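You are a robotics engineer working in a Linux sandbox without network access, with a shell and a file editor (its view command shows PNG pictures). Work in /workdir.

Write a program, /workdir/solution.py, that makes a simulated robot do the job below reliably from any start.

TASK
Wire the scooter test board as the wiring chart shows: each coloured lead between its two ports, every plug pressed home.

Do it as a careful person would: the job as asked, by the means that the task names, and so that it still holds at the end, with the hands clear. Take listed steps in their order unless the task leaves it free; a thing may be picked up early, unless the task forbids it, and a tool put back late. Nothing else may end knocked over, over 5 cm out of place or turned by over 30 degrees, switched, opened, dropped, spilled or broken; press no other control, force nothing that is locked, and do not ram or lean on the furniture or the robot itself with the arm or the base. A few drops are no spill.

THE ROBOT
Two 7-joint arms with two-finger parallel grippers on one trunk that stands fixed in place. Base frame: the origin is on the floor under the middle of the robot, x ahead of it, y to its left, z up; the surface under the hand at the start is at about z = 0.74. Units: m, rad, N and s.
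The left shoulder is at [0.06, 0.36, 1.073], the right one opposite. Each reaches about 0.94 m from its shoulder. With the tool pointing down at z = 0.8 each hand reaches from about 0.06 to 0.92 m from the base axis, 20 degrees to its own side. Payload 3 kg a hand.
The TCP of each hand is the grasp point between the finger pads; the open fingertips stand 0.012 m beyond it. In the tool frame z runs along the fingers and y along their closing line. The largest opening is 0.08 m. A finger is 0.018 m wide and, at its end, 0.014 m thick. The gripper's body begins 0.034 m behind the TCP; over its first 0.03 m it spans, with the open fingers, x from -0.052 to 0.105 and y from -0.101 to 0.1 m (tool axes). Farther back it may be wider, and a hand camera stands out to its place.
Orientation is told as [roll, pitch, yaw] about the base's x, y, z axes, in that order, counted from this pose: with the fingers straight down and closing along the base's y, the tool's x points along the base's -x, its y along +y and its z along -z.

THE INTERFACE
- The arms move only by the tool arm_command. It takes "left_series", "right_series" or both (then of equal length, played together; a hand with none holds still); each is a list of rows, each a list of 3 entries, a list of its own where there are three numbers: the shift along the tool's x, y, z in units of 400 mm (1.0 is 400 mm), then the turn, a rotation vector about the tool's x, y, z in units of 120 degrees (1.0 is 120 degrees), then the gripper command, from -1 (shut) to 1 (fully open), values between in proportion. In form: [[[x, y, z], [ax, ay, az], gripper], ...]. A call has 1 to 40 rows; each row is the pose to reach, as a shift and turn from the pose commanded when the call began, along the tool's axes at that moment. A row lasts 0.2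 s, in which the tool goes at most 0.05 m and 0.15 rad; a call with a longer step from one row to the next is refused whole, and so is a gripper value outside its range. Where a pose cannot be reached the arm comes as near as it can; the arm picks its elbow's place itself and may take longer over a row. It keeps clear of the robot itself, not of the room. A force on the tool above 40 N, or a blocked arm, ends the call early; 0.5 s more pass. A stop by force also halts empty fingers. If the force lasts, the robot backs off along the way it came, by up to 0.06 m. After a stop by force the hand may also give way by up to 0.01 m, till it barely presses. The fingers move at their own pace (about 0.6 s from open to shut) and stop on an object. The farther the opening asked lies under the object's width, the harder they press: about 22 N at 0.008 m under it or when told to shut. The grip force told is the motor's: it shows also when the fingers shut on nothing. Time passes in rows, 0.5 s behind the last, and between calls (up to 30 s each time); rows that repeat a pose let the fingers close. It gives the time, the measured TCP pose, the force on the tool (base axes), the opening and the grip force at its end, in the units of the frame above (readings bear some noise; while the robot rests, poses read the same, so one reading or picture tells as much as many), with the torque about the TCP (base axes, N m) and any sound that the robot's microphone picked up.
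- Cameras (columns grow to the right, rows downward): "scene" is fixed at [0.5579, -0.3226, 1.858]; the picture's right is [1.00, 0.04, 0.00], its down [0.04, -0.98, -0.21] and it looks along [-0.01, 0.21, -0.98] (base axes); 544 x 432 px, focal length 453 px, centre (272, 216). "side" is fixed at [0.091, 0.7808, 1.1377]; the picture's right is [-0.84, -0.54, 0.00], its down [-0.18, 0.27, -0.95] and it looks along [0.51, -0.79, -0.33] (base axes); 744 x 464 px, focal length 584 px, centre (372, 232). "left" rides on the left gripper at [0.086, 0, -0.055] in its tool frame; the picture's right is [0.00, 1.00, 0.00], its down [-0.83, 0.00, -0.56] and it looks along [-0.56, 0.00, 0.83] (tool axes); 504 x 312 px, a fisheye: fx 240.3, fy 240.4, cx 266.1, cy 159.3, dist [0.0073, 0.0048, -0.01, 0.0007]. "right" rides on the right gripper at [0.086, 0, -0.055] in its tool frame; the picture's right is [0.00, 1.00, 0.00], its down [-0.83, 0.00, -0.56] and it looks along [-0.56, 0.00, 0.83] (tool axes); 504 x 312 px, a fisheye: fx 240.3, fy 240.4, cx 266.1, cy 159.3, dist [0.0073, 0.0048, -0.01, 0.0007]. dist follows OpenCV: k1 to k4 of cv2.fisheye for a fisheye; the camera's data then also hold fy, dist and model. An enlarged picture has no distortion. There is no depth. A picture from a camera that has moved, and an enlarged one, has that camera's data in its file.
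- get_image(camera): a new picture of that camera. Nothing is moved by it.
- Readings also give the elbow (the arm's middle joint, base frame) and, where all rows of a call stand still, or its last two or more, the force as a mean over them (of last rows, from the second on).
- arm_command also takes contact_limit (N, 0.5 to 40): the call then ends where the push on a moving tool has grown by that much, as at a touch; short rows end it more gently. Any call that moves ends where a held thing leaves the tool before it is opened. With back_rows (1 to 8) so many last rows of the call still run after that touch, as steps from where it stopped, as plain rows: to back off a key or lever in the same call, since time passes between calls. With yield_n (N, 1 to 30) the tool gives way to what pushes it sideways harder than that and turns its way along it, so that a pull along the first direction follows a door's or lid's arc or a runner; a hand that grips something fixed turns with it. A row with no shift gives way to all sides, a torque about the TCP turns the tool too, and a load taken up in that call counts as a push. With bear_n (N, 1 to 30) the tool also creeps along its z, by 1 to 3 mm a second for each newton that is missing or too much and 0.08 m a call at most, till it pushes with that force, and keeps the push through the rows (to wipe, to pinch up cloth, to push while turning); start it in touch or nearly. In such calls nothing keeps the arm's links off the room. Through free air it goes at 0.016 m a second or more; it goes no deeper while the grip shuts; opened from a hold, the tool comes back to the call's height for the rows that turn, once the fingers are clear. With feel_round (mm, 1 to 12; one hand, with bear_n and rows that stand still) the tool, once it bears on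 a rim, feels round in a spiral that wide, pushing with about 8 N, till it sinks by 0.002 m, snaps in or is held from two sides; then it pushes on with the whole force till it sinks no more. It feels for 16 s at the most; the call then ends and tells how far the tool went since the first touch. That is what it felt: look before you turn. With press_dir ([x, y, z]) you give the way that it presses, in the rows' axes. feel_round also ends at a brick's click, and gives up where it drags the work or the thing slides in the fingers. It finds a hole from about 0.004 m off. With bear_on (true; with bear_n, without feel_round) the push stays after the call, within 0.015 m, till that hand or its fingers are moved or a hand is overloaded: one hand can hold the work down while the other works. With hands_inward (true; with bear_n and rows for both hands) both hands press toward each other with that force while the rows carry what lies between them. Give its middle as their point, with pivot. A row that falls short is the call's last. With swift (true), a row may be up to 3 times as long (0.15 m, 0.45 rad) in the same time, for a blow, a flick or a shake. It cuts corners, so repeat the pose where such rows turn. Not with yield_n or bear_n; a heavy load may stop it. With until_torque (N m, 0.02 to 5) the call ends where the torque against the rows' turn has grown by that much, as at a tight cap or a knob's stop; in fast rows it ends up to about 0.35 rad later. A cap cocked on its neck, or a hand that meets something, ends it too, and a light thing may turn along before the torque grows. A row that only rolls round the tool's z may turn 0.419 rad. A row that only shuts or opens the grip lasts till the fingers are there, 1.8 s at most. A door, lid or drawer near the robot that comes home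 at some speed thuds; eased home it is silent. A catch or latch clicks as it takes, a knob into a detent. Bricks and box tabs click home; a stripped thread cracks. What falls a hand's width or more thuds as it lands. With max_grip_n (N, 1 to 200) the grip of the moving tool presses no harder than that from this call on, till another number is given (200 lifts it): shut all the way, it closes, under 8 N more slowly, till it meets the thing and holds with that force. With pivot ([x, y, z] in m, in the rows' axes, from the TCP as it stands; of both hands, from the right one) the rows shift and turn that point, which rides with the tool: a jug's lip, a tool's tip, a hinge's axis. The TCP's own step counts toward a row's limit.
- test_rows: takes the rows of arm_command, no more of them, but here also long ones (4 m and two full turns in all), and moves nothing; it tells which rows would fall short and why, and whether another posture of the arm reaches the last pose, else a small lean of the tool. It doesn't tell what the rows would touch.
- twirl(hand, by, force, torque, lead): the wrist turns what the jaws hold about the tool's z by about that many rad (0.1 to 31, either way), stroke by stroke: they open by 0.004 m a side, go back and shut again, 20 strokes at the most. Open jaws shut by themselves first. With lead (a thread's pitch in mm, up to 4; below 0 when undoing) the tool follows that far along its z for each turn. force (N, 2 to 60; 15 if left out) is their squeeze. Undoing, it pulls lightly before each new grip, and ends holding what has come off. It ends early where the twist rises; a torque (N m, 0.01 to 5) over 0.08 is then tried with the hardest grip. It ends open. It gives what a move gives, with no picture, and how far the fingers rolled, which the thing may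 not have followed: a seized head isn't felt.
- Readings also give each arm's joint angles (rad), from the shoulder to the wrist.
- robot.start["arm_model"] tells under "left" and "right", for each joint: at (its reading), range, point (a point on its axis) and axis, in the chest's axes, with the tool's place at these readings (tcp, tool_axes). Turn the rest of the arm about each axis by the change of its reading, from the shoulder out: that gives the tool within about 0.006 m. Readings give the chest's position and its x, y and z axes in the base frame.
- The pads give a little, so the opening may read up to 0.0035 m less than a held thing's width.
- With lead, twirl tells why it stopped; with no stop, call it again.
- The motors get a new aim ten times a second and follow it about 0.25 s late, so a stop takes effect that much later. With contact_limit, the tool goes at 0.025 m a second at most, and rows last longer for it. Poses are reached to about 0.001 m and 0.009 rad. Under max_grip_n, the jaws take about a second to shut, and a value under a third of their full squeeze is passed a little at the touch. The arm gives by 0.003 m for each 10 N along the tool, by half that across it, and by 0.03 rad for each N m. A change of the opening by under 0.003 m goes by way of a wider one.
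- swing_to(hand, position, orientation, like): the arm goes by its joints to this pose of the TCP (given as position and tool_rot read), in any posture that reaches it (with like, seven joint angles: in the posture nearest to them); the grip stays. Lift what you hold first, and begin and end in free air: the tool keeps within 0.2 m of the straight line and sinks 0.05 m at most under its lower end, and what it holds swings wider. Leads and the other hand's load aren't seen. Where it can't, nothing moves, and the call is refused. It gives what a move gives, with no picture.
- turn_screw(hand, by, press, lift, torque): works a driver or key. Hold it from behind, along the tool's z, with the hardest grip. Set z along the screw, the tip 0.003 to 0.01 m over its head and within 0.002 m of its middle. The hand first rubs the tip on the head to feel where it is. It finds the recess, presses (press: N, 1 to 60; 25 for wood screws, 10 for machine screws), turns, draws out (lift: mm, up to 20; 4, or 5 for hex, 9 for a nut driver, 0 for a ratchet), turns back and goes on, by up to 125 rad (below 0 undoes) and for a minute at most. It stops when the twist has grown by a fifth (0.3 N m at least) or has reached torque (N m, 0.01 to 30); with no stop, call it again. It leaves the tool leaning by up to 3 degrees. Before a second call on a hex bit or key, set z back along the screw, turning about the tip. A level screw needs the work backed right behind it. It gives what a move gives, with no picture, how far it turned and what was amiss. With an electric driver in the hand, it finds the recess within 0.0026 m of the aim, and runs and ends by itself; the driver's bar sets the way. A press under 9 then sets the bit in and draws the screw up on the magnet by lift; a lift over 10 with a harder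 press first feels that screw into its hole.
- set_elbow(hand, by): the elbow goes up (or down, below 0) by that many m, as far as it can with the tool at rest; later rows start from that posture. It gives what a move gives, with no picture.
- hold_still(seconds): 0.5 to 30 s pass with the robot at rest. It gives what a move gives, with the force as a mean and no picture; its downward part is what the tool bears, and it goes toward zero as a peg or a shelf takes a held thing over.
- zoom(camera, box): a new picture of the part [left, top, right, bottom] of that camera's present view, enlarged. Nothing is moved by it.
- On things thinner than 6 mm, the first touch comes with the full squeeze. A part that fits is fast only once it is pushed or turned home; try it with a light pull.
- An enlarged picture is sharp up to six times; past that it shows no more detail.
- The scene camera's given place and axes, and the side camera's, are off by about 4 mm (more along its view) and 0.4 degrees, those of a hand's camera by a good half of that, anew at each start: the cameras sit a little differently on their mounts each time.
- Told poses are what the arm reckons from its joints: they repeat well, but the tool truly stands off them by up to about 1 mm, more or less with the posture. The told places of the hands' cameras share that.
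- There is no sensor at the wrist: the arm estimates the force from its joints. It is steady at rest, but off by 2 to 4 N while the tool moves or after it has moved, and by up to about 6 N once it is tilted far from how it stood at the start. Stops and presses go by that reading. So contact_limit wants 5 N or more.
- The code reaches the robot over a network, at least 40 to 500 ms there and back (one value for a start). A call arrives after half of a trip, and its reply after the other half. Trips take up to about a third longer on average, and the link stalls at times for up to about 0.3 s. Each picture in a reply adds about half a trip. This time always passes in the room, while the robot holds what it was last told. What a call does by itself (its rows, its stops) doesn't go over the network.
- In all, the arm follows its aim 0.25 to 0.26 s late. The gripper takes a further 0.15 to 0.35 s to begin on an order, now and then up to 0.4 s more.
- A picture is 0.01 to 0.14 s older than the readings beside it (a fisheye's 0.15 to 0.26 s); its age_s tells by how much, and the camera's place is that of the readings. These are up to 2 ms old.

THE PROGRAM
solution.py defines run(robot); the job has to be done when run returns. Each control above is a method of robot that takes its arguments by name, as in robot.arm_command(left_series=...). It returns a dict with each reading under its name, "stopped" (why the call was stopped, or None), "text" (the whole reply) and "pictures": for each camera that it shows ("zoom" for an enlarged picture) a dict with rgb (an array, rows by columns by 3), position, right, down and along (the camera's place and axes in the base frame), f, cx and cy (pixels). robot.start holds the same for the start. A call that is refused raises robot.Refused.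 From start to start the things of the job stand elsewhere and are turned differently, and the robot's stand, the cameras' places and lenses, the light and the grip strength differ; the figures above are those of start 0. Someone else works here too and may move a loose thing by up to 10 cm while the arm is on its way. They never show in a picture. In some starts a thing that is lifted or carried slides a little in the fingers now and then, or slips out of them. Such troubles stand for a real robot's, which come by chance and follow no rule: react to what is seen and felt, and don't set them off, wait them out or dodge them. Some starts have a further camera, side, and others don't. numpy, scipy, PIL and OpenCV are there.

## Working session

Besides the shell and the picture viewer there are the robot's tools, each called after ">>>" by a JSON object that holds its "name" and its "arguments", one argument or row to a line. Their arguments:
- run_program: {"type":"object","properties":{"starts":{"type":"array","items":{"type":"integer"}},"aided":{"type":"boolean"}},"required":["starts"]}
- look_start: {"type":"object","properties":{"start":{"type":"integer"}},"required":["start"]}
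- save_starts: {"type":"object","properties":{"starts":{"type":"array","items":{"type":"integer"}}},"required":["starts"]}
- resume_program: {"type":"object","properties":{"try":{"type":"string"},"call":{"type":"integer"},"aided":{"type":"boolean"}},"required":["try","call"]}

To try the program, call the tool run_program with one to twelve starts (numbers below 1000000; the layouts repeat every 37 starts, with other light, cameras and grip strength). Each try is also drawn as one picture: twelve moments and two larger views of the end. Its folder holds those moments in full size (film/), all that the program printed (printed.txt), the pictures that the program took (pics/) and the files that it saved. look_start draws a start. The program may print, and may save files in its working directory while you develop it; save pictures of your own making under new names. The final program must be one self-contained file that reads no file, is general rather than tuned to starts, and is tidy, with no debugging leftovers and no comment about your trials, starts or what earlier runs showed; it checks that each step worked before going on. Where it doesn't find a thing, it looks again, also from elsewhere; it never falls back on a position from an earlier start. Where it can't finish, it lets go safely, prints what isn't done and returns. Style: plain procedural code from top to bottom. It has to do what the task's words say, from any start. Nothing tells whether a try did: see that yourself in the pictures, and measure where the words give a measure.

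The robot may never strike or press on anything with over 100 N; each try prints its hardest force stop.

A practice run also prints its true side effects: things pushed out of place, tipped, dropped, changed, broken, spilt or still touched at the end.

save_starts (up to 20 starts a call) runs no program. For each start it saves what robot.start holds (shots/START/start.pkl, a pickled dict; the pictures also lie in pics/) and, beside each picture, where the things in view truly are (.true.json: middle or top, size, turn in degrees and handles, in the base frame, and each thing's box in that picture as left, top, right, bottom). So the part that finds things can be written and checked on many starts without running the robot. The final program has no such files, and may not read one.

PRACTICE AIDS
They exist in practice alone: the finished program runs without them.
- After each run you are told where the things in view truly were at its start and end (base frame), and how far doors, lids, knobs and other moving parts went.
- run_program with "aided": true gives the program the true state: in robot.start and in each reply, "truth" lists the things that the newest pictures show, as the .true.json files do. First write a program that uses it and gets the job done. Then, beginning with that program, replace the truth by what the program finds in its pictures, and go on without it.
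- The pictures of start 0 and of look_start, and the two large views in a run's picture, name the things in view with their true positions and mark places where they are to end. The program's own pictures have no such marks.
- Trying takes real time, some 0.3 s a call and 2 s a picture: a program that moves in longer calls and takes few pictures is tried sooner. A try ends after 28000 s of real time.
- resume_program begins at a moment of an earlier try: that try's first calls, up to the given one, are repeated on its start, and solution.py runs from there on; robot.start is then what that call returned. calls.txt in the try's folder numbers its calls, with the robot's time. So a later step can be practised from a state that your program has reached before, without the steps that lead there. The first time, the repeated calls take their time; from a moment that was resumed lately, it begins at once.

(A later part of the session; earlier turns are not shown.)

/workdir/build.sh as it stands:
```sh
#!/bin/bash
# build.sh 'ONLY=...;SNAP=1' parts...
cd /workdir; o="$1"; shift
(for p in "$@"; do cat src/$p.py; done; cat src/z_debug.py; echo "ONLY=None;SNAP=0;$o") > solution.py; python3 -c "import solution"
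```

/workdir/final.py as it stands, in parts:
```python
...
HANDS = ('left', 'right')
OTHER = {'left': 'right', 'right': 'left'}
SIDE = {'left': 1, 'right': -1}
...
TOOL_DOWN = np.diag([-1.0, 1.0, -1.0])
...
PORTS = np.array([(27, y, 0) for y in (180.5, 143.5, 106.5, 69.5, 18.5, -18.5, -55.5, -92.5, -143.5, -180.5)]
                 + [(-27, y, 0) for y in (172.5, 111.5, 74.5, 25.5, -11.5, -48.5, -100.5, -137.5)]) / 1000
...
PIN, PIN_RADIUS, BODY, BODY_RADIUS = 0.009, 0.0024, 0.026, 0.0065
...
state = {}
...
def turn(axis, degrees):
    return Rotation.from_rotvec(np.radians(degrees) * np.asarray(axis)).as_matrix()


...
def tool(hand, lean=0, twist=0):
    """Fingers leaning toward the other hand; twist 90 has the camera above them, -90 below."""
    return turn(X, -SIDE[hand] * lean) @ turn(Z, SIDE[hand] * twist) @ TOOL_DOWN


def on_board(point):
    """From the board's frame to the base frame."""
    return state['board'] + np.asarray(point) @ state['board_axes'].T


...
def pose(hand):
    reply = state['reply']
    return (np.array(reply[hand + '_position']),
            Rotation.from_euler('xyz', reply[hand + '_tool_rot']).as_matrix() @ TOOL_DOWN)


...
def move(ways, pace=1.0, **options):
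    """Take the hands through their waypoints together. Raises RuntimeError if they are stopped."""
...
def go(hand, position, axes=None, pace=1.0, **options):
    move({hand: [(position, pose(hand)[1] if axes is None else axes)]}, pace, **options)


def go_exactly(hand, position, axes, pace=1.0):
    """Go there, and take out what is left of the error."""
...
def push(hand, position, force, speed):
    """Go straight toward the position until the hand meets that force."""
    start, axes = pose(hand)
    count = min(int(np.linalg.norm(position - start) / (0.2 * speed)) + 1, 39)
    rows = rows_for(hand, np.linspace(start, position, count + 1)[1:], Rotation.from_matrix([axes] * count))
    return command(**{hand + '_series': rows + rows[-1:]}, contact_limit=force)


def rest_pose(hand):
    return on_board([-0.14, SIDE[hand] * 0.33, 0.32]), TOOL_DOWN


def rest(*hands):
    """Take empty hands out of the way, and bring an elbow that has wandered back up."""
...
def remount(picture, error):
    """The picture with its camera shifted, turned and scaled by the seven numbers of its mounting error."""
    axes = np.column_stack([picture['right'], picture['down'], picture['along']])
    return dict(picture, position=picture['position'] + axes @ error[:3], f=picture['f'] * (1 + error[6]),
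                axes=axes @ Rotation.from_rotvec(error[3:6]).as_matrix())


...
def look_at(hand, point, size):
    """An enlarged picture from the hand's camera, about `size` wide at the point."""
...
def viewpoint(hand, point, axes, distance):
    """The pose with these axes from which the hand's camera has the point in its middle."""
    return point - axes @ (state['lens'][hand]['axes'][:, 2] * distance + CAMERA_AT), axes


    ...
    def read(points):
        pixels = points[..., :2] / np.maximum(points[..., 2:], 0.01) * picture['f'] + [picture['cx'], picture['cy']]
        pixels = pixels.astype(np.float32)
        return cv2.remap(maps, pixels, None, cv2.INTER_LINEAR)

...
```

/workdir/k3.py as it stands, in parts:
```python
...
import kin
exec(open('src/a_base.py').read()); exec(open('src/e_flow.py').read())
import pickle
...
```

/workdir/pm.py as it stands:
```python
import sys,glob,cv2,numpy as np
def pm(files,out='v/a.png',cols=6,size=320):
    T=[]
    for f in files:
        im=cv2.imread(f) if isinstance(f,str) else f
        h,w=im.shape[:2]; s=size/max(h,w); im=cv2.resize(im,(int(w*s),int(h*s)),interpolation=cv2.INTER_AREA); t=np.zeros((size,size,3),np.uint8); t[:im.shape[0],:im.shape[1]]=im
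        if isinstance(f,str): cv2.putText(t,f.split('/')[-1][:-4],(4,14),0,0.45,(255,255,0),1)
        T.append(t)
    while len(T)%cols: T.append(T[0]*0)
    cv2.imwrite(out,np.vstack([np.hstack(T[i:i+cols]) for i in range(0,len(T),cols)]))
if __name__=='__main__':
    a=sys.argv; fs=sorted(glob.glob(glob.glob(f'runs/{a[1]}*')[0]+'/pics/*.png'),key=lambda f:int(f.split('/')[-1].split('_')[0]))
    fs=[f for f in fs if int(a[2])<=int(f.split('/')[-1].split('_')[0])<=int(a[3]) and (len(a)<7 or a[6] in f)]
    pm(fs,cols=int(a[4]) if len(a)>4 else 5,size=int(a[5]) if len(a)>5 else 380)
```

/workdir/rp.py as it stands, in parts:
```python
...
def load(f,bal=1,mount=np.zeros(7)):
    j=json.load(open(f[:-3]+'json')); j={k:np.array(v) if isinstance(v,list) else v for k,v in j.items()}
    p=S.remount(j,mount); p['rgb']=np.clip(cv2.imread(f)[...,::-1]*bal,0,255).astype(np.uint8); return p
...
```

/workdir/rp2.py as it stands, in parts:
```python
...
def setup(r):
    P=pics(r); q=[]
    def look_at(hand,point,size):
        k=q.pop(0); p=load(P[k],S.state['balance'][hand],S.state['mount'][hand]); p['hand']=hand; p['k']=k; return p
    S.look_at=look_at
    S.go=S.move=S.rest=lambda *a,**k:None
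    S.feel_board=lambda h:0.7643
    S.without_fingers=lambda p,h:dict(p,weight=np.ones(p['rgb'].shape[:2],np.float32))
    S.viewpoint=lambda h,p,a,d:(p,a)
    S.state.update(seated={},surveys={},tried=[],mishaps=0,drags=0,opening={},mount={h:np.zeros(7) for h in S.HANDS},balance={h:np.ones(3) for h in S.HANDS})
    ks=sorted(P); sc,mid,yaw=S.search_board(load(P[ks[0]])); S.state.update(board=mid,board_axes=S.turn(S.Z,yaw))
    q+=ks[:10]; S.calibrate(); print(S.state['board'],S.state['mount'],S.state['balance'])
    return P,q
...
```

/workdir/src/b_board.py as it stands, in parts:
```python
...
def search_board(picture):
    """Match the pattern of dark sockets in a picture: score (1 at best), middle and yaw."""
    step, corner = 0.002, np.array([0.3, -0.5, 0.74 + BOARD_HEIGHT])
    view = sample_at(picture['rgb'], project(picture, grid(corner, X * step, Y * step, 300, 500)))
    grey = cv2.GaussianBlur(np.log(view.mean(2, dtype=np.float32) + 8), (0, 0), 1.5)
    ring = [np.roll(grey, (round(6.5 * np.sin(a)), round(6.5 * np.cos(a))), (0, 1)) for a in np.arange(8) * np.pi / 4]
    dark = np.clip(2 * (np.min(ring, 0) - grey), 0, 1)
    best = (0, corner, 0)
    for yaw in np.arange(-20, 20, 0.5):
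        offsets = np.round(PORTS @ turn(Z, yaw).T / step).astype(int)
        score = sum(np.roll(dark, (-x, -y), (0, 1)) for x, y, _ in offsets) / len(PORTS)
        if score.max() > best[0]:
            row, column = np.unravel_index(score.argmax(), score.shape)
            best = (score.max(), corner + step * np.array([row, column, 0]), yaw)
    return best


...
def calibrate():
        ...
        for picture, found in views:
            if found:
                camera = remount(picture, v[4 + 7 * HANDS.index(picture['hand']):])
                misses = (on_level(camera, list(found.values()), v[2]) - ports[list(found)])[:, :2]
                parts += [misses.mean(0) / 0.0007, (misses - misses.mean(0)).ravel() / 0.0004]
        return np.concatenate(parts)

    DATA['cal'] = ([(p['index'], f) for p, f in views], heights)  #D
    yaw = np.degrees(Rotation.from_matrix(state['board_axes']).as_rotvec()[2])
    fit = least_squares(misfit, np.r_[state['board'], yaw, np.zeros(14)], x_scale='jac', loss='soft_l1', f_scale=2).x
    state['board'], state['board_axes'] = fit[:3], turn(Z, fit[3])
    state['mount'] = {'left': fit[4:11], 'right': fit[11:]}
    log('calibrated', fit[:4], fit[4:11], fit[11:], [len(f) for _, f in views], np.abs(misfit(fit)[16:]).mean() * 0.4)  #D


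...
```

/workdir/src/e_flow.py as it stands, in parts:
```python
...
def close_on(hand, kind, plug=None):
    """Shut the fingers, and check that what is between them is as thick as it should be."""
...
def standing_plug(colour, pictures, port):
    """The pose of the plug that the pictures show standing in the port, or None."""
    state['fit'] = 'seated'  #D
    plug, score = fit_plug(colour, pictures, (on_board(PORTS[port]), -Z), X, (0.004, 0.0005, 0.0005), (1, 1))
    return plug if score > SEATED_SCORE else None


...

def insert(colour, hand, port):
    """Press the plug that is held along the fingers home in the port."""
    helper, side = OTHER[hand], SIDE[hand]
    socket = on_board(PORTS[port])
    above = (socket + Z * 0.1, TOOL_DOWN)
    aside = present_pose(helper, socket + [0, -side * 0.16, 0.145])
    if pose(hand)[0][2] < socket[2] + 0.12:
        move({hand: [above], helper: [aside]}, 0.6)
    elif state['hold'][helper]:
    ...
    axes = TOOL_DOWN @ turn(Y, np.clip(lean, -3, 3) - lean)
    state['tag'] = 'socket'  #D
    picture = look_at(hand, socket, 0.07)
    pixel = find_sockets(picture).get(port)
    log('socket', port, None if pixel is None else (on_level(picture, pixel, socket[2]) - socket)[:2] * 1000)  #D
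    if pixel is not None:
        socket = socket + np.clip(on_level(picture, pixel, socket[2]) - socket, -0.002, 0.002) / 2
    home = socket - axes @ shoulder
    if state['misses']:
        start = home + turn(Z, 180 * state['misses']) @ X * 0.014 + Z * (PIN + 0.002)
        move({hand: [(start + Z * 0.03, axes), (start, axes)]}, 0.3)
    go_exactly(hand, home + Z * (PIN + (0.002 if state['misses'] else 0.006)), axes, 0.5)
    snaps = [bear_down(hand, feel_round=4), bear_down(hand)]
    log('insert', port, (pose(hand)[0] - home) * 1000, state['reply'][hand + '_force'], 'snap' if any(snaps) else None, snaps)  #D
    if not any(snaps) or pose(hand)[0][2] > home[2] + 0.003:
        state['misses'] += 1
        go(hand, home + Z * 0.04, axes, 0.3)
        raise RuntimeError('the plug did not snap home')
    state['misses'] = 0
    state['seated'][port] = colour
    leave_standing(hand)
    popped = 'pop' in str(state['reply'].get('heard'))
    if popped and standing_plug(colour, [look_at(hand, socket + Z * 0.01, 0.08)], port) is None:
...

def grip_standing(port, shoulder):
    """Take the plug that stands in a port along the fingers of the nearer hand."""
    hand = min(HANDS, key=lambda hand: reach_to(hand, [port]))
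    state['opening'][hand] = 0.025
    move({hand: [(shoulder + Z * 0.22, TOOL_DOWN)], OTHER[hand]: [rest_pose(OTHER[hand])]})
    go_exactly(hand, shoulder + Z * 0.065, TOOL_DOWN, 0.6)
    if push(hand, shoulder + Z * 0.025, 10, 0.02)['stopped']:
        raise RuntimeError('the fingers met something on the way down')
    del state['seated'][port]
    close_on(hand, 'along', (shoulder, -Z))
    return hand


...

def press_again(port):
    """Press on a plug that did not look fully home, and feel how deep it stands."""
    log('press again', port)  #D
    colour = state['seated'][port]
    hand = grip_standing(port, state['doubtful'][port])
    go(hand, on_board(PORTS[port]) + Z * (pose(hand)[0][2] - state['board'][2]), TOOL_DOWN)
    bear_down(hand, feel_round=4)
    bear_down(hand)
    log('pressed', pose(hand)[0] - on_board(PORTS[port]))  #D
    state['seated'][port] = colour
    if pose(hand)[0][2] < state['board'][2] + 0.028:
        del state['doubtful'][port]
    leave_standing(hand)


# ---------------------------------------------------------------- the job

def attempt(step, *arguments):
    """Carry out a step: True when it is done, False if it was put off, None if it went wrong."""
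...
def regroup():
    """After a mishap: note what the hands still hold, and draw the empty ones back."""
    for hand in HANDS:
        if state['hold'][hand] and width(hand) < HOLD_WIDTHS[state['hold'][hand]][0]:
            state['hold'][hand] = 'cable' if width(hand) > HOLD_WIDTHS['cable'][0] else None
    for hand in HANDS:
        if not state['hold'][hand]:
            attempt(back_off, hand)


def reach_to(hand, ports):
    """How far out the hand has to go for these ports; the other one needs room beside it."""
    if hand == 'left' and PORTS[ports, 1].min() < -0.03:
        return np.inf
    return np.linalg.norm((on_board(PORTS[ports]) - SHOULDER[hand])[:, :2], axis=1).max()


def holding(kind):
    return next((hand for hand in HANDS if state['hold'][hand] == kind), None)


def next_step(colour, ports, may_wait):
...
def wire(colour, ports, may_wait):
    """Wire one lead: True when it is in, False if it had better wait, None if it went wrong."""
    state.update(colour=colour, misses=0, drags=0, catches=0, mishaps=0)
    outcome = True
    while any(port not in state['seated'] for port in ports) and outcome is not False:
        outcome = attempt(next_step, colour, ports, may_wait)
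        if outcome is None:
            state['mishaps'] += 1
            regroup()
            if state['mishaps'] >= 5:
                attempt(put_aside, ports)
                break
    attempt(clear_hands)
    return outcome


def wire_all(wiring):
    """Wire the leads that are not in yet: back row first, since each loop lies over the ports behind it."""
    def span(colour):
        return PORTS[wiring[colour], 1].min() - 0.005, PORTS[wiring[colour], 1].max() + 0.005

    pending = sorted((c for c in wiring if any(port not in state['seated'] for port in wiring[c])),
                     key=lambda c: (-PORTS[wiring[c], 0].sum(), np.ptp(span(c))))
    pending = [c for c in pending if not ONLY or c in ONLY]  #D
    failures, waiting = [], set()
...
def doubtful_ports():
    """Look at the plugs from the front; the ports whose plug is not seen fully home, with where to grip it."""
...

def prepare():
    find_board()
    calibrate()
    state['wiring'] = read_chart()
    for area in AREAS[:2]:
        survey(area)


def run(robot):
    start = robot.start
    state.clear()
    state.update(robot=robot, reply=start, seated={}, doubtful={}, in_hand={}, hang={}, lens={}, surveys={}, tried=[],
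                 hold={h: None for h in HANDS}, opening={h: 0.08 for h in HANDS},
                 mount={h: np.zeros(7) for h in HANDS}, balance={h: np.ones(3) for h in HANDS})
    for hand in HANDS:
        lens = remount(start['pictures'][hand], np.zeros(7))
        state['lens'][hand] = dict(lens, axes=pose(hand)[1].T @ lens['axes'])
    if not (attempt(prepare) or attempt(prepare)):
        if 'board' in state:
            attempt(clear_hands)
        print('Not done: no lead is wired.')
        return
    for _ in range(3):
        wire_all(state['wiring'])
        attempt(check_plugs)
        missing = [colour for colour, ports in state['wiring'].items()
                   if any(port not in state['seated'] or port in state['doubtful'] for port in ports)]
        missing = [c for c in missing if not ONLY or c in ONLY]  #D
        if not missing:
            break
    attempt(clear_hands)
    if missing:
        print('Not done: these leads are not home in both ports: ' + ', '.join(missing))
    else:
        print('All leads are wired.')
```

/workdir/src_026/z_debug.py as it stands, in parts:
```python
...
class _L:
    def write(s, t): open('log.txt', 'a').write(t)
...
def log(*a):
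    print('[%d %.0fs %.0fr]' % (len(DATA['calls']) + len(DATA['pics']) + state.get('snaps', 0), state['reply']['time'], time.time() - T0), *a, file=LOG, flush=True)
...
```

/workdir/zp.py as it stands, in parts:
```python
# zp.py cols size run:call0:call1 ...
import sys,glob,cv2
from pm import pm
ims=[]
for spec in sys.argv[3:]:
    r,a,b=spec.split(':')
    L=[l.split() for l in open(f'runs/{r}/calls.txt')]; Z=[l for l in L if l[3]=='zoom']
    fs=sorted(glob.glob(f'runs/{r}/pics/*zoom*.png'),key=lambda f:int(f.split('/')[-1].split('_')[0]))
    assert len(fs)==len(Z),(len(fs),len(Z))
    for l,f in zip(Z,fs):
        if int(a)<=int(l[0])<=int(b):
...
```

```bash
cd /workdir && for d in runs/02[56]_*; do if [ -f $d/log.txt ]; then echo -n "${d#runs/} : "; grep -a -o "step [a-z]* {'left': None, 'right': None} \[[0-9]*, [0-9]*\]" $d/log.txt | awk '{printf "%s ", substr($2,1,3)}'; echo; fi; done
```

```text
026_start121 : ora bro blu yel blu whi blu bla blu gre blu blu red pur 
026_start122 : ora bro bro blu yel whi bla gre red gre pur 
026_start125 : ora bro blu yel whi bla gre red pur 
026_start126 : ora bro blu blu blu yel blu whi blu bla blu gre blu blu blu blu blu blu blu red pur 
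026_start128 : ora bro blu yel whi bla gre red pur 
026_start130 : ora bro blu blu blu yel yel whi bla bla gre red pur 
026_start131 : ora bro blu yel blu whi blu bla blu gre blu blu blu red pur 
026_start134 : ora bro blu blu blu yel whi bla gre red pur 
026_start135 : ora bro blu yel whi bla gre gre red red red pur 
026_start138 : ora bro blu yel whi bla gre red pur 
026_start156 : ora bro blu yel blu whi blu bla blu gre blu blu red pur 
026_start160 : ora bro blu yel blu whi blu bla blu gre blu blu red pur 
```

```bash
cd /workdir && cat runs/02[3-6]_*/log.txt | grep -a " socket " | awk '{k=($6=="None")?"none":"seen"; c[$5" "k]++} END{for(i in c) print i,c[i]}' | sort -n | tr '\n' ';'; echo; grep -a "socket [0-9]* None" runs/02[0-6]_*/log.txt | cut -c1-80 | head -50; python3 - <<'P'
from rp2 import *
P,q=setup('028_start221'); print(repr(S.state['board']), Rotation.from_matrix(S.state['board_axes']).as_rotvec(degrees=True) if 'Rotation' in dir() else S.Rotation.from_matrix(S.state['board_axes']).as_rotvec(degrees=True))
import pickle; pickle.dump({k:S.state[k] for k in ('board','board_axes','mount','balance')},open('s221.pkl','wb'))
P
python3 zp.py 3 450 028_start221:297:309
```

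```text
0 seen 24;1 none 7;1 seen 17;2 seen 24;3 seen 26;4 seen 24;5 seen 26;6 seen 24;7 seen 24;8 seen 24;9 seen 24;10 seen 24;11 seen 24;12 seen 24;13 seen 24;14 seen 24;15 seen 24;16 seen 24;17 seen 24;
runs/021_start41/log.txt:[1221 2096s 3931r] socket 3 None
runs/022_start53/log.txt:[469 825s 1353r] socket 1 None
runs/022_start53/log.txt:[478 840s 1393r] socket 1 None
runs/022_start96/log.txt:[411 653s 1065r] socket 1 None
runs/023_start113/log.txt:[352 648s 1111r] socket 1 None
runs/023_start116/log.txt:[366 596s 1044r] socket 1 None
runs/026_start121/log.txt:[293 476s 1015r] socket 1 None
runs/026_start122/log.txt:[367 639s 1291r] socket 1 None
runs/026_start135/log.txt:[351 547s 1246r] socket 1 None
runs/026_start156/log.txt:[290 458s 981r] socket 1 None
runs/026_start160/log.txt:[280 514s 1025r] socket 1 None
[ 0.6756 -0.1202  0.7643] {'left': array([ 0.0014, -0.0008, -0.0032, -0.0034,  0.0012,  0.0008, -0.0016]), 'right': array([ 0.0003,  0.0027, -0.0001,  0.004 , -0.004 , -0.0034,  0.001 ])} {'left': array([0.9822, 1.    , 0.9951]), 'right': array([0.971 , 1.    , 1.0185])}
array([ 0.6756, -0.1202,  0.7643]) [ 0.      0.     -0.0518]
```

View /workdir/v/a.png

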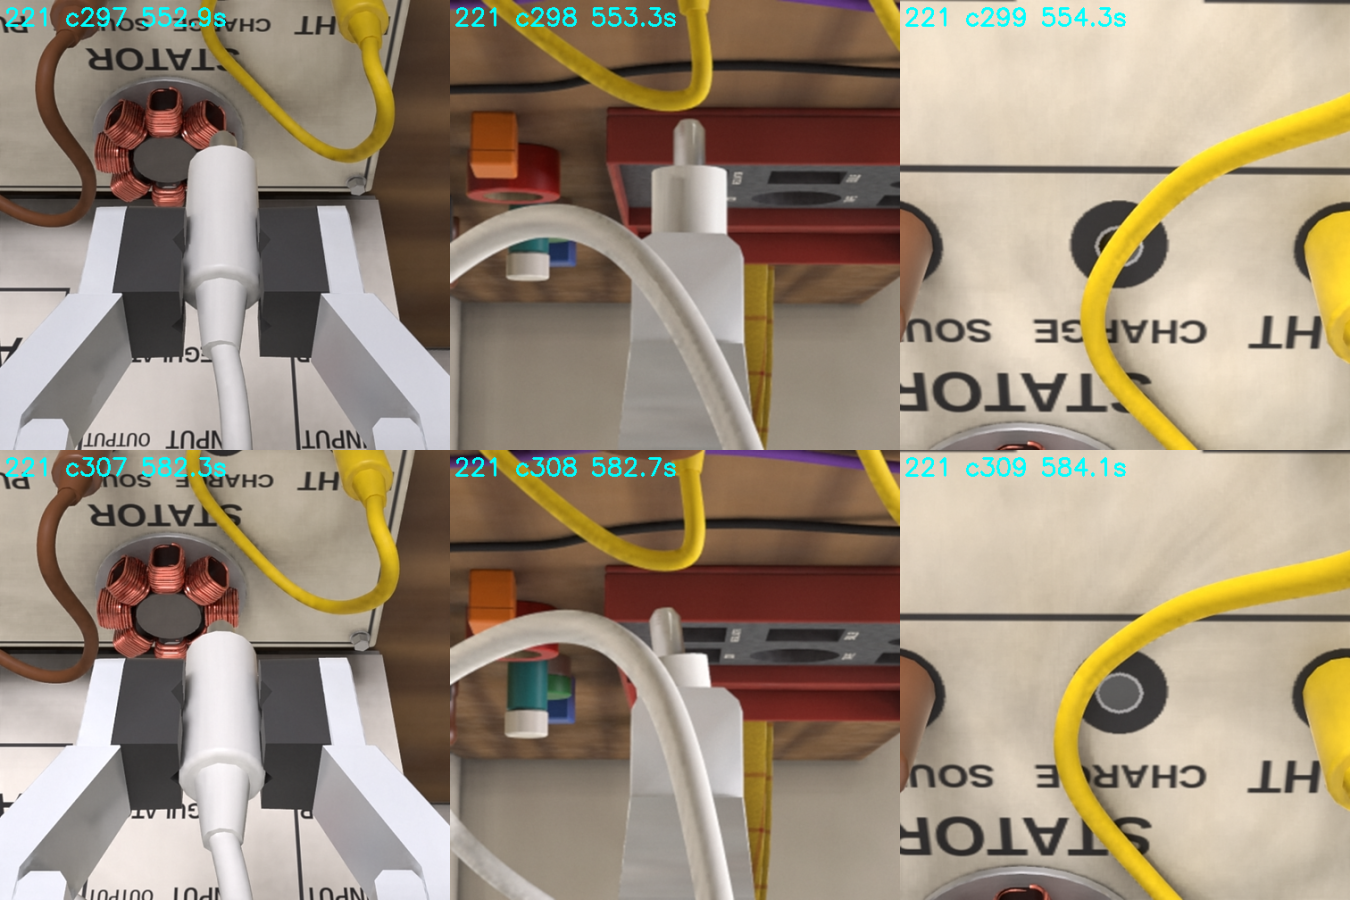

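```bash
cd /workdir && cp -r src src_028 && python3 - <<'P'
p='src/e_flow.py'; s=open(p).read()
old=s[s.index("    if state['misses']:\n        start = home"):s.index("    snaps = [bear_down")]
new='''    if pixel is None or state['misses']:
        sweep_socket(hand, home + Z * (PIN + 0.001), axes)
    go_exactly(hand, home + Z * (PIN + 0.006), axes, 0.5)
'''
s=s.replace(old,new)
s=s.replace("pose(hand)[0][2] > home[2] + 0.003:","pose(hand)[0][2] > home[2] + 0.002:")
s=s.replace('''def insert(colour, hand, port):''','''def sweep_socket(hand, position, axes):
    """Circle a socket with the pin just over the board, to push away a cable that would get under the plug."""
    ring = [position + turn(Z, 180 * state['misses'] + angle) @ X * [0.013, 0.008, 0] for angle in range(0, 361, 45)]
    move({hand: [(ring[0] + Z * 0.03, axes), (ring[0], axes)]}, 0.3)
    move({hand: [(point, axes) for point in ring[4:] + ring[:5] + [position]]}, 0.1)


def insert(colour, hand, port):''')
old=s[s.index("def press_again(port):"):s.index("# ---------------------------------------------------------------- the job")]
s=s.replace(old,'')
old=s[s.index("def grip_standing(port, shoulder):"):s.index("# ---------------------------------------------------------------- the job")]
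new='''def pull_out(port, shoulder):
    """Take the plug that stands in a port along the fingers of the nearer hand, and draw it out."""
    log('pull out', port, shoulder - on_board(PORTS[port]))  #D
    hand = min(HANDS, key=lambda hand: reach_to(hand, [port]))
    state['opening'][hand] = 0.025
    move({hand: [(shoulder + Z * 0.22, TOOL_DOWN)], OTHER[hand]: [rest_pose(OTHER[hand])]})
    go_exactly(hand, shoulder + Z * 0.065, TOOL_DOWN, 0.6)
    if push(hand, shoulder + Z * 0.025, 10, 0.02)['stopped']:
        raise RuntimeError('the fingers met something on the way down')
    del state['seated'][port]
    close_on(hand, 'along', (shoulder, -Z))
    go(hand, shoulder + Z * 0.06, TOOL_DOWN, 0.2)
    return hand


def unplug(port):
    """Lift a lead off the board, to start afresh with it when its other end was lost."""
    hand = pull_out(port, on_board(PORTS[port]))
    go(hand, on_board(PORTS[port]) + Z * 0.3, TOOL_DOWN, 0.5)


'''
s=s.replace(old,new)
s=s.replace('''    def span(colour):
        return PORTS[wiring[colour], 1].min() - 0.005, PORTS[wiring[colour], 1].max() + 0.005
''','''    def span(colour):
        """The stretch of the board that a loop covers; between ports that lie one behind the other it falls aside."""
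        ys = PORTS[wiring[colour], 1]
        margin = 0.035 if np.ptp(ys) < 0.02 else 0.005
        return ys.min() - margin, ys.max() + margin
''')
open(p,'w').write(s)
P
grep -n "doubtful\|check_plugs" src/*.py; cat runs/027_*/printed.txt runs/028_*/printed.txt | sort | uniq -c | sort -rn | head -20; python3 - <<'P'
import pickle,numpy as np
R=pickle.load(open('/workdir/insp.pkl','rb'))
z=np.array([a[:,2] for a in R.values()]); s=np.array([a[:,3] for a in R.values()])
print(np.sort(z.ravel())[-12:].round(1), np.sort(s.ravel())[:12].round(2))
for r,a in R.items():
    if a[:,3].min()<0.4 or a[:,2].max()>1.2: print(r,[(i,round(a[i,2],1),round(a[i,3],2)) for i in range(18) if a[i,3]<0.4 or a[i,2]>1.2])
P
```

```text
src/e_flow.py:415:def doubtful_ports():
src/e_flow.py:417:    doubtful = {}
src/e_flow.py:430:                    doubtful[port] = on_board(PORTS[port])
src/e_flow.py:432:                    doubtful[port] = plug[0] - plug[1] * [0.02, 0.02, 0]
src/e_flow.py:433:    return doubtful
src/e_flow.py:436:def check_plugs():
src/e_flow.py:438:    state['doubtful'] = doubtful_ports()
src/e_flow.py:439:    for port in list(state['doubtful']):
src/e_flow.py:456:    state.update(robot=robot, reply=start, seated={}, doubtful={}, in_hand={}, hang={}, lens={}, surveys={}, tried=[],
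src/e_flow.py:469:        attempt(check_plugs)
src/e_flow.py:471:                   if any(port not in state['seated'] or port in state['doubtful'] for port in ports)]
     24 All leads are wired.
      4 next_step: the plug is no longer where it was seen
      2 next_step: the left hand closed to 0.0000 m, which is not a cross hold
      1 next_step: the right hand does not reach its aim
      1 next_step: the right hand closed to 0.0000 m, which is not a cross hold
      1 next_step: the plug did not snap home
      1 next_step: the left hand has lost its hold
      1 next_step: no plug is seen hanging
[1.1 1.2 1.2 1.2 1.2 1.3 1.4 1.5 1.5 1.6 1.7 3.9] [0.47 0.47 0.5  0.5  0.51 0.54 0.54 0.54 0.54 0.55 0.56 0.56]
027_start203 [(8, np.float64(1.2), np.float64(0.72))]
027_start206 [(5, np.float64(1.7), np.float64(0.72))]
027_start217 [(1, np.float64(1.2), np.float64(0.91))]
028_start221 [(1, np.float64(3.9), np.float64(0.97)), (10, np.float64(1.5), np.float64(0.98)), (11, np.float64(1.5), np.float64(0.9))]
028_start3700 [(5, np.float64(1.2), np.float64(0.74))]
028_start3701 [(1, np.float64(1.2), np.float64(0.75)), (10, np.float64(1.3), np.float64(1.02))]
028_start3703 [(8, np.float64(1.6), np.float64(0.79))]
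028_start3705 [(1, np.float64(1.4), np.float64(0.99))]
```

```bash
cd /workdir && python3 - <<'P'
p='src/e_flow.py'; s=open(p).read()
old=s[s.index("def doubtful_ports():"):s.index("def prepare():")]
new='''def inspect():
    """Look at the plugs from the front, and note where to grip those that are not seen fully home."""
    state['doubtful'] = {}
    for hand in HANDS:
        pictures, aim = [], on_board([0, SIDE[hand] * 0.1, 0.01])
        state['opening'][hand] = 0.08
        for twist, pitch in ((0, -12), (-40, -5)):
            go(hand, *viewpoint(hand, aim, tool(hand, 0, twist) @ turn(Y, pitch), 0.33))
            state['tag'] = 'inspect'  #D
            pictures.append(look_at(hand, aim, 0.24))
        rest(hand)
        for port, colour in state['seated'].items():
            if PORTS[port, 1] * SIDE[hand] > 0:
                plug = standing_plug(colour, pictures, port)
                if plug is None:
                    state['doubtful'][port] = on_board(PORTS[port])
                elif plug[0][2] > state['board'][2] + 0.0025:
                    state['doubtful'][port] = plug[0] - plug[1] * [0.02, 0.02, 0]


def plug_in_anew(colour, ports):
    """Draw a doubtful plug of this lead out, and put it in again."""
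    port = next((port for port in ports if port in state['doubtful']), None)
    if port is not None:
        if attempt(pull_out, port, state['doubtful'][port]) is None:
            regroup()
        wire(colour, ports, False)


'''
s=s.replace(old,new)
old=s[s.index("    for _ in range(3):\n        wire_all"):s.index("    attempt(clear_hands)\n    if missing:")]
new='''    for last_round in (False, False, True):
        wire_all(state['wiring'])
        inspected = attempt(inspect)
        missing = [colour for colour, ports in state['wiring'].items()
                   if any(port not in state['seated'] or port in state['doubtful'] for port in ports)]
        missing = [c for c in missing if not ONLY or c in ONLY]  #D
        if last_round or (inspected and not missing):
            break
        for colour in missing:
            plug_in_anew(colour, state['wiring'][colour])
'''
s=s.replace(old,new)
open(p,'w').write(s)
import pickle,numpy as np
d=pickle.load(open('s221.pkl','rb'))
np.set_printoptions(precision=6,suppress=True)
txt=repr(d).replace('array','np.array').replace('dtype=float32','dtype=np.float32')
open('src/y_221.py','w').write('''

W = {'yellow': [0, 10], 'white': [1, 11], 'brown': [2, 4], 'blue': [3, 5], 'orange': [7, 8], 'black': [6, 17], 'red': [12, 13], 'purple': [14, 16], 'green': [9, 15]}
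def run(robot):
    state.update(robot=robot, reply=robot.start, seated={}, doubtful={}, in_hand={}, hang={}, lens={}, surveys={}, tried=[], wiring=W,
                 hold={h: None for h in HANDS}, opening={h: 0.08 for h in HANDS})
    state.update('''+txt+''')
    for hand in HANDS:
        lens = remount(robot.get_image(camera=hand)['pictures'][hand], np.zeros(7))
        state['lens'][hand] = dict(lens, axes=pose(hand)[1].T @ lens['axes'])
    if robot.start['time'] < 1000:
        state['seated'] = {p: c for c in ('yellow', 'brown', 'blue', 'orange') for p in W[c]}; state['seated'][11] = 'white'
        state['hold']['left'] = 'along'; state['opening'].update(left=0, right=0.03); state['in_hand']['left'] = (np.array([0, 0, 0.024]), Z)
        state['hang']['left'] = (0.25, 90)
        wire('white', W['white'], False)
    else:
        state['seated'] = {p: c for c in W for p in W[c]}
    for _ in range(3):
        attempt(inspect); log('doubtful', state['doubtful'])
        if not state['doubtful']: break
        for c in W: plug_in_anew(c, W[c])
    s = on_board(PORTS[1])
    for tw in (0, -40):
        go('left', *viewpoint('left', s, tool('left', 0, tw) @ turn(Y, -12), 0.2)); look_at('left', s, 0.08)
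''')
P
./final.sh; ./build.sh "ONLY=None;SNAP=0;CAP=6000" a_base b_board c_plug d_pick e_flow y_221; tail -3 runs/028_start221/calls.txt
```

```text
unused ['run']
undefined set()
1469 lines; >120: 0 max 120 
keys ['balance', 'board', 'board_axes', 'catches', 'colour', 'doubtful', 'drags', 'hang', 'hold', 'in_hand', 'lens', 'mishaps', 'misses', 'mount', 'opening', 'reply', 'robot', 'seated', 'surveys', 'tried', 'wiring']
745 1459.4 s arm_command
746 1461.6 s arm_command
747 1462.6 s arm_command
```

>>> {"name": "resume_program", "arguments": {
  "try": "028_start221",
  "call": 747
}}

```text
start 221: the program ran to its end; ended at 1568 s after 45 calls; force stops 0; side effects: none; picture: runs/030_start221/film.png
truly, at the start (base frame, m): orange patch lead middle [0.713, 0.125, 0.743]; orange plug middle [0.567, 0.11, 0.746], turned -84.0 degrees; orange plug middle [0.86, 0.14, 0.746], turned -84.0 degrees; yellow patch lead middle [0.698, 0.177, 0.743]; yellow plug middle [0.551, 0.174, 0.746], turned -89.0 degrees; yellow plug middle [0.845, 0.179, 0.746], turned -89.0 degrees; purple patch lead middle [0.752, 0.239, 0.743]; purple plug middle [0.604, 0.238, 0.746], turned -90.0 degrees; purple plug middle [0.899, 0.239, 0.746], turned -90.0 degrees; brown patch lead middle [0.733, 0.272, 0.743]; brown plug middle [0.586, 0.269, 0.746], turned -89.0 degrees; brown plug middle [0.88, 0.275, 0.746], turned -89.0 degrees; black patch lead middle [0.74, 0.352, 0.743]; black plug middle [0.596, 0.319, 0.746], turned -77.0 degrees; black plug middle [0.884, 0.384, 0.746], turned -77.0 degrees; green patch lead middle [0.719, -0.373, 0.743]
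truly, at the end (base frame, m): orange patch lead middle [0.741, -0.24, 0.8]; orange plug middle [0.702, -0.264, 0.777], turned -82.0 degrees; orange plug middle [0.701, -0.213, 0.777], turned -100.0 degrees; yellow patch lead middle [0.704, 0.043, 0.789]; yellow plug middle [0.648, 0.052, 0.777], turned -82.0 degrees; yellow plug middle [0.701, 0.061, 0.777], turned -91.0 degrees; purple patch lead middle [0.686, -0.179, 0.819]; purple plug middle [0.647, -0.221, 0.777], turned -83.0 degrees; purple plug middle [0.647, -0.132, 0.777], turned -101.0 degrees; brown patch lead middle [0.739, -0.055, 0.793]; brown plug middle [0.702, -0.101, 0.777], turned -86.0 degrees; brown plug middle [0.702, -0.014, 0.777], turned -101.0 degrees; black patch lead middle [0.712, -0.223, 0.81]; black plug middle [0.647, -0.259, 0.777], turned -85.0 degrees; black plug middle [0.701, -0.176, 0.777], turned -102.0 degrees; green patch lead middle [0.709, -0.23, 0.814]
```

```bash
cd /workdir; cut -c1-220 runs/030_start221/log.txt | grep -v "fit seated" ; cat runs/030_start221/printed.txt; python3 zp.py 4 380 030_start221:0:2000
```

```text
[10 1484s 37r] doubtful {1: array([0.7012, 0.0214, 0.7688])}
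[10 1484s 37r] pull out 1 [-0.0015 -0.0019  0.0045]
[14 1498s 55r] in hand left [ 0.1196 25.2161] 0.1 deg 0.0123
[15 1500s 60r]     None ['heard: pop'] ('left', [0.7015, 0.0211, 0.829], [0.1, -0.9, -1.6], 0.0122, [0.344, 0.855, 0.183, 1.428, -0.178, 0.876, 0.576])
[15 1500s 60r] step white {'left': 'along', 'right': None} [1]
[18 1506s 79r] fit along white 0.74 [0.66 0.91] moved [ 1.   0.3 -2.2] 1 deg 
[18 1506s 79r] in hand left [-0.8768 27.4334] -1.0 deg 0.0122
[19 1506s 82r] socket 1 None
[23 1523s 137r]     stopped in row 8 (left hand): it sank and bears again, or is held from two sides; the commanded pose is now th ['the left tool went since the first touch: [0.0017, 0.0014, -0.0099]'] ('left', [0.7037,
[24 1526s 145r] insert 1 [ 3.863   0.1794 -8.1324] [-5.1, 4.1, 25.7] snap [False, True]
[34 1545s 176r] swing [-0.005, -0.159, 0.297, 2.21, 0.054, 1.087, 0.265]
[39 1557s 199r] doubtful {}
[43 1568s 209r] real time 208.80914425849915Traceback (most recent call last):
  File "/workdir/zp.py", line 9, in <module>
    assert len(fs)==len(Z),(len(fs),len(Z))
           ^^^^^^^^^^^^^^^
AssertionError: (13, 257)
```

View /workdir/v/a.png

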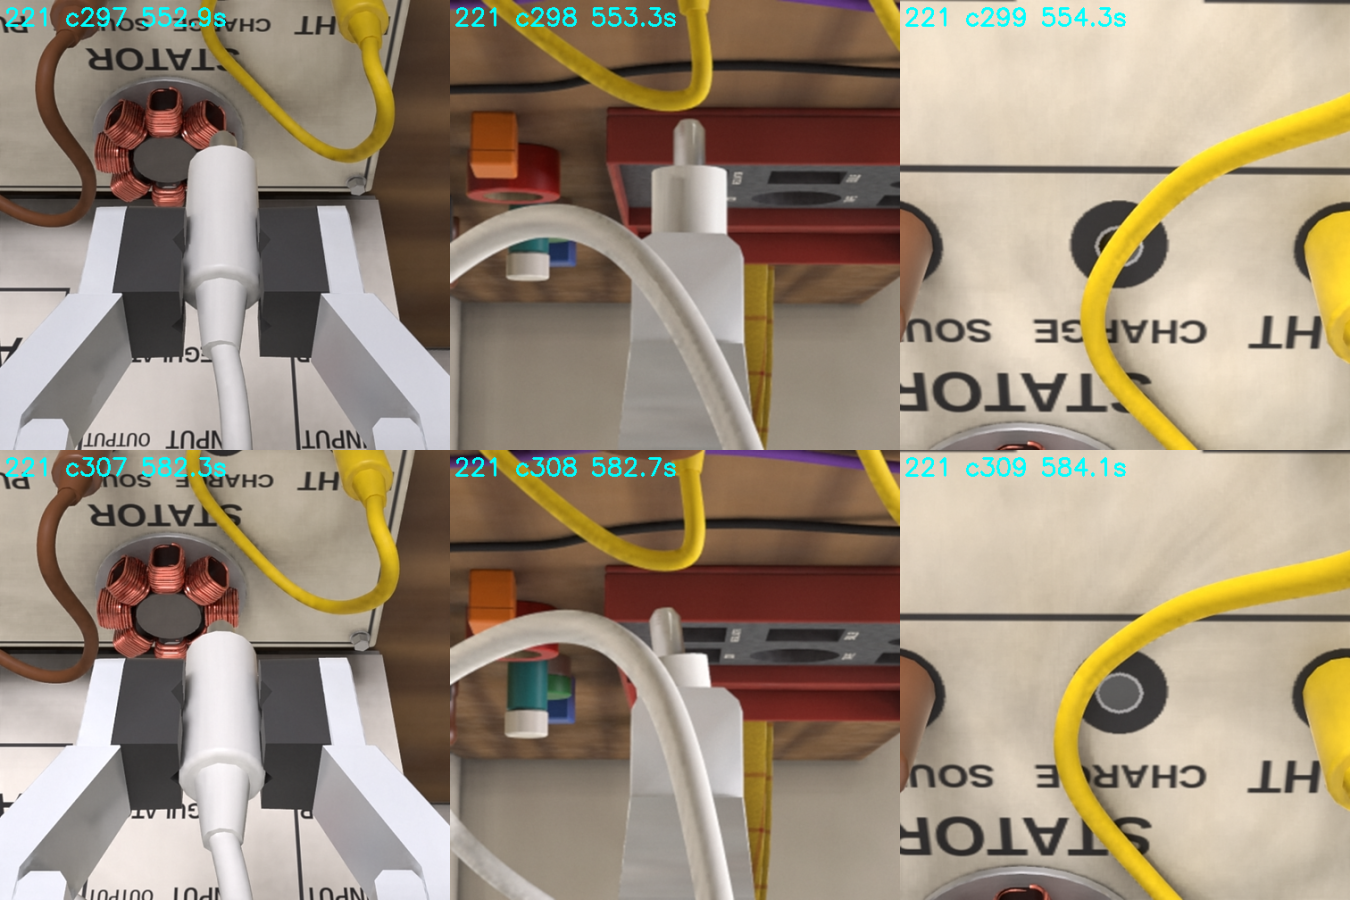

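```bash
cd /workdir && python3 - <<'P'
import glob,cv2
from pm import pm
fs=sorted(glob.glob('runs/030_start221/pics/*zoom*.png'),key=lambda f:int(f.split('/')[-1].split('_')[0]))
print([f.split('/')[-1] for f in fs])
pm([cv2.imread(fs[i]) for i in (4,5,6,7,11,12)],cols=3,size=460)
P
grep "fit seated white" runs/030_start221/log.txt
```

```text
['816_zoom.png', '818_zoom.png', '821_zoom.png', '823_zoom.png', '831_zoom.png', '832_zoom.png', '833_zoom.png', '844_zoom.png', '847_zoom.png', '851_zoom.png', '853_zoom.png', '856_zoom.png', '858_zoom.png']
[5 1471s 16r] fit seated white 1.00 [1.23 1.08] moved [-0.9 -0.6  4.5] 4 deg 
[5 1471s 17r] fit seated white 0.92 [1.08 1.  ] moved [-0.6 -0.   1.8] 3 deg 
[34 1545s 177r] fit seated white 0.98 [1.08 0.93] moved [ 0.  -0.   0.7] 1 deg 
[34 1545s 181r] fit seated white 1.07 [1.04 1.13] moved [-0.1 -0.2  1.2] 0 deg 
```

View /workdir/v/a.png

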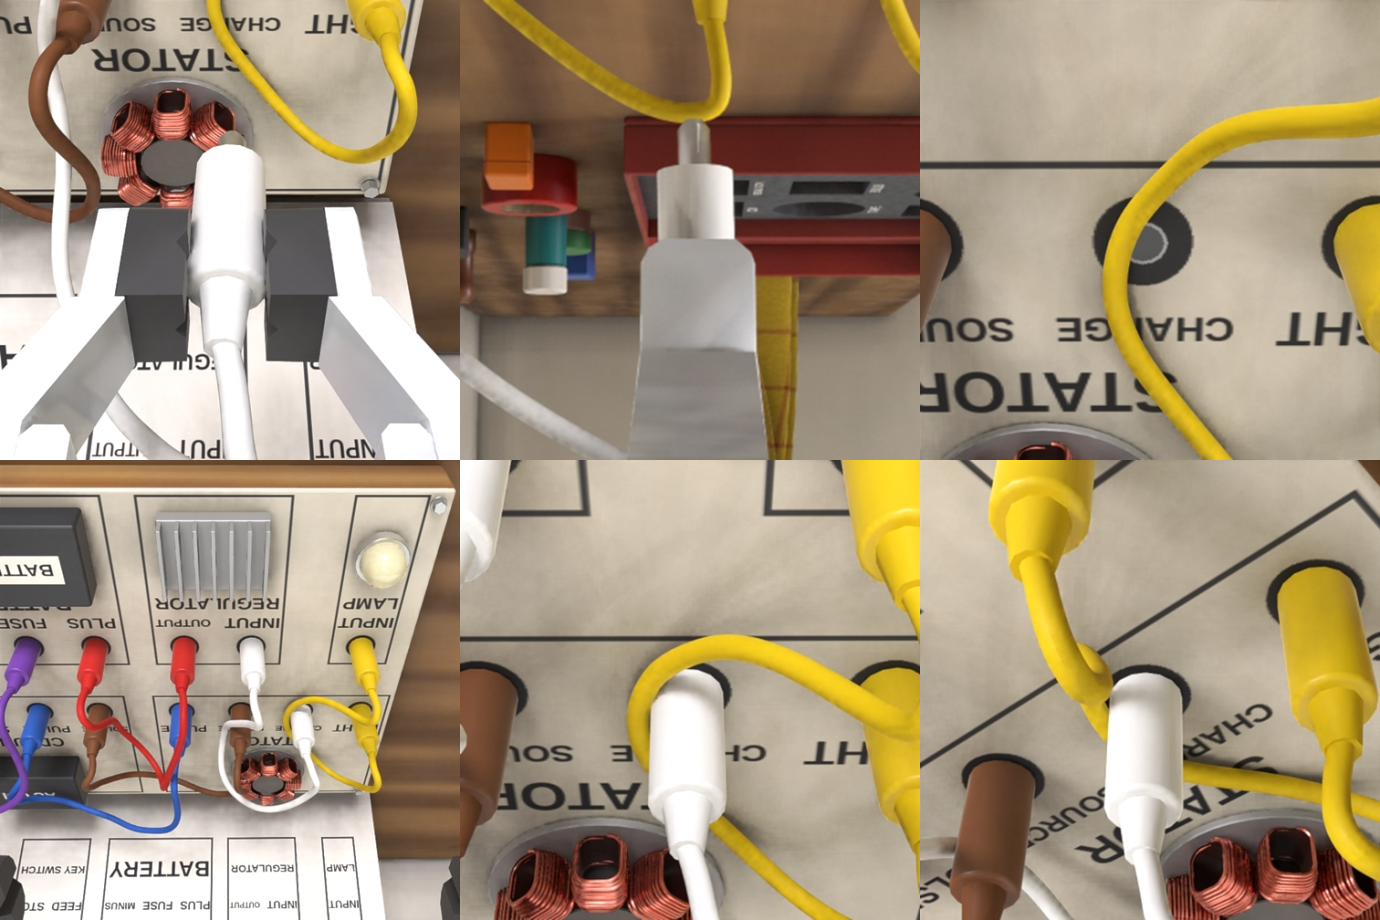

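```bash
cd /workdir && ./final.sh && cp final.py solution.py && cp final.py sol_031.py
```

```text
unused ['run']
undefined set()
1469 lines; >120: 0 max 120 
keys ['balance', 'board', 'board_axes', 'catches', 'colour', 'doubtful', 'drags', 'hang', 'hold', 'in_hand', 'lens', 'mishaps', 'misses', 'mount', 'opening', 'reply', 'robot', 'seated', 'surveys', 'tried', 'wiring']
```

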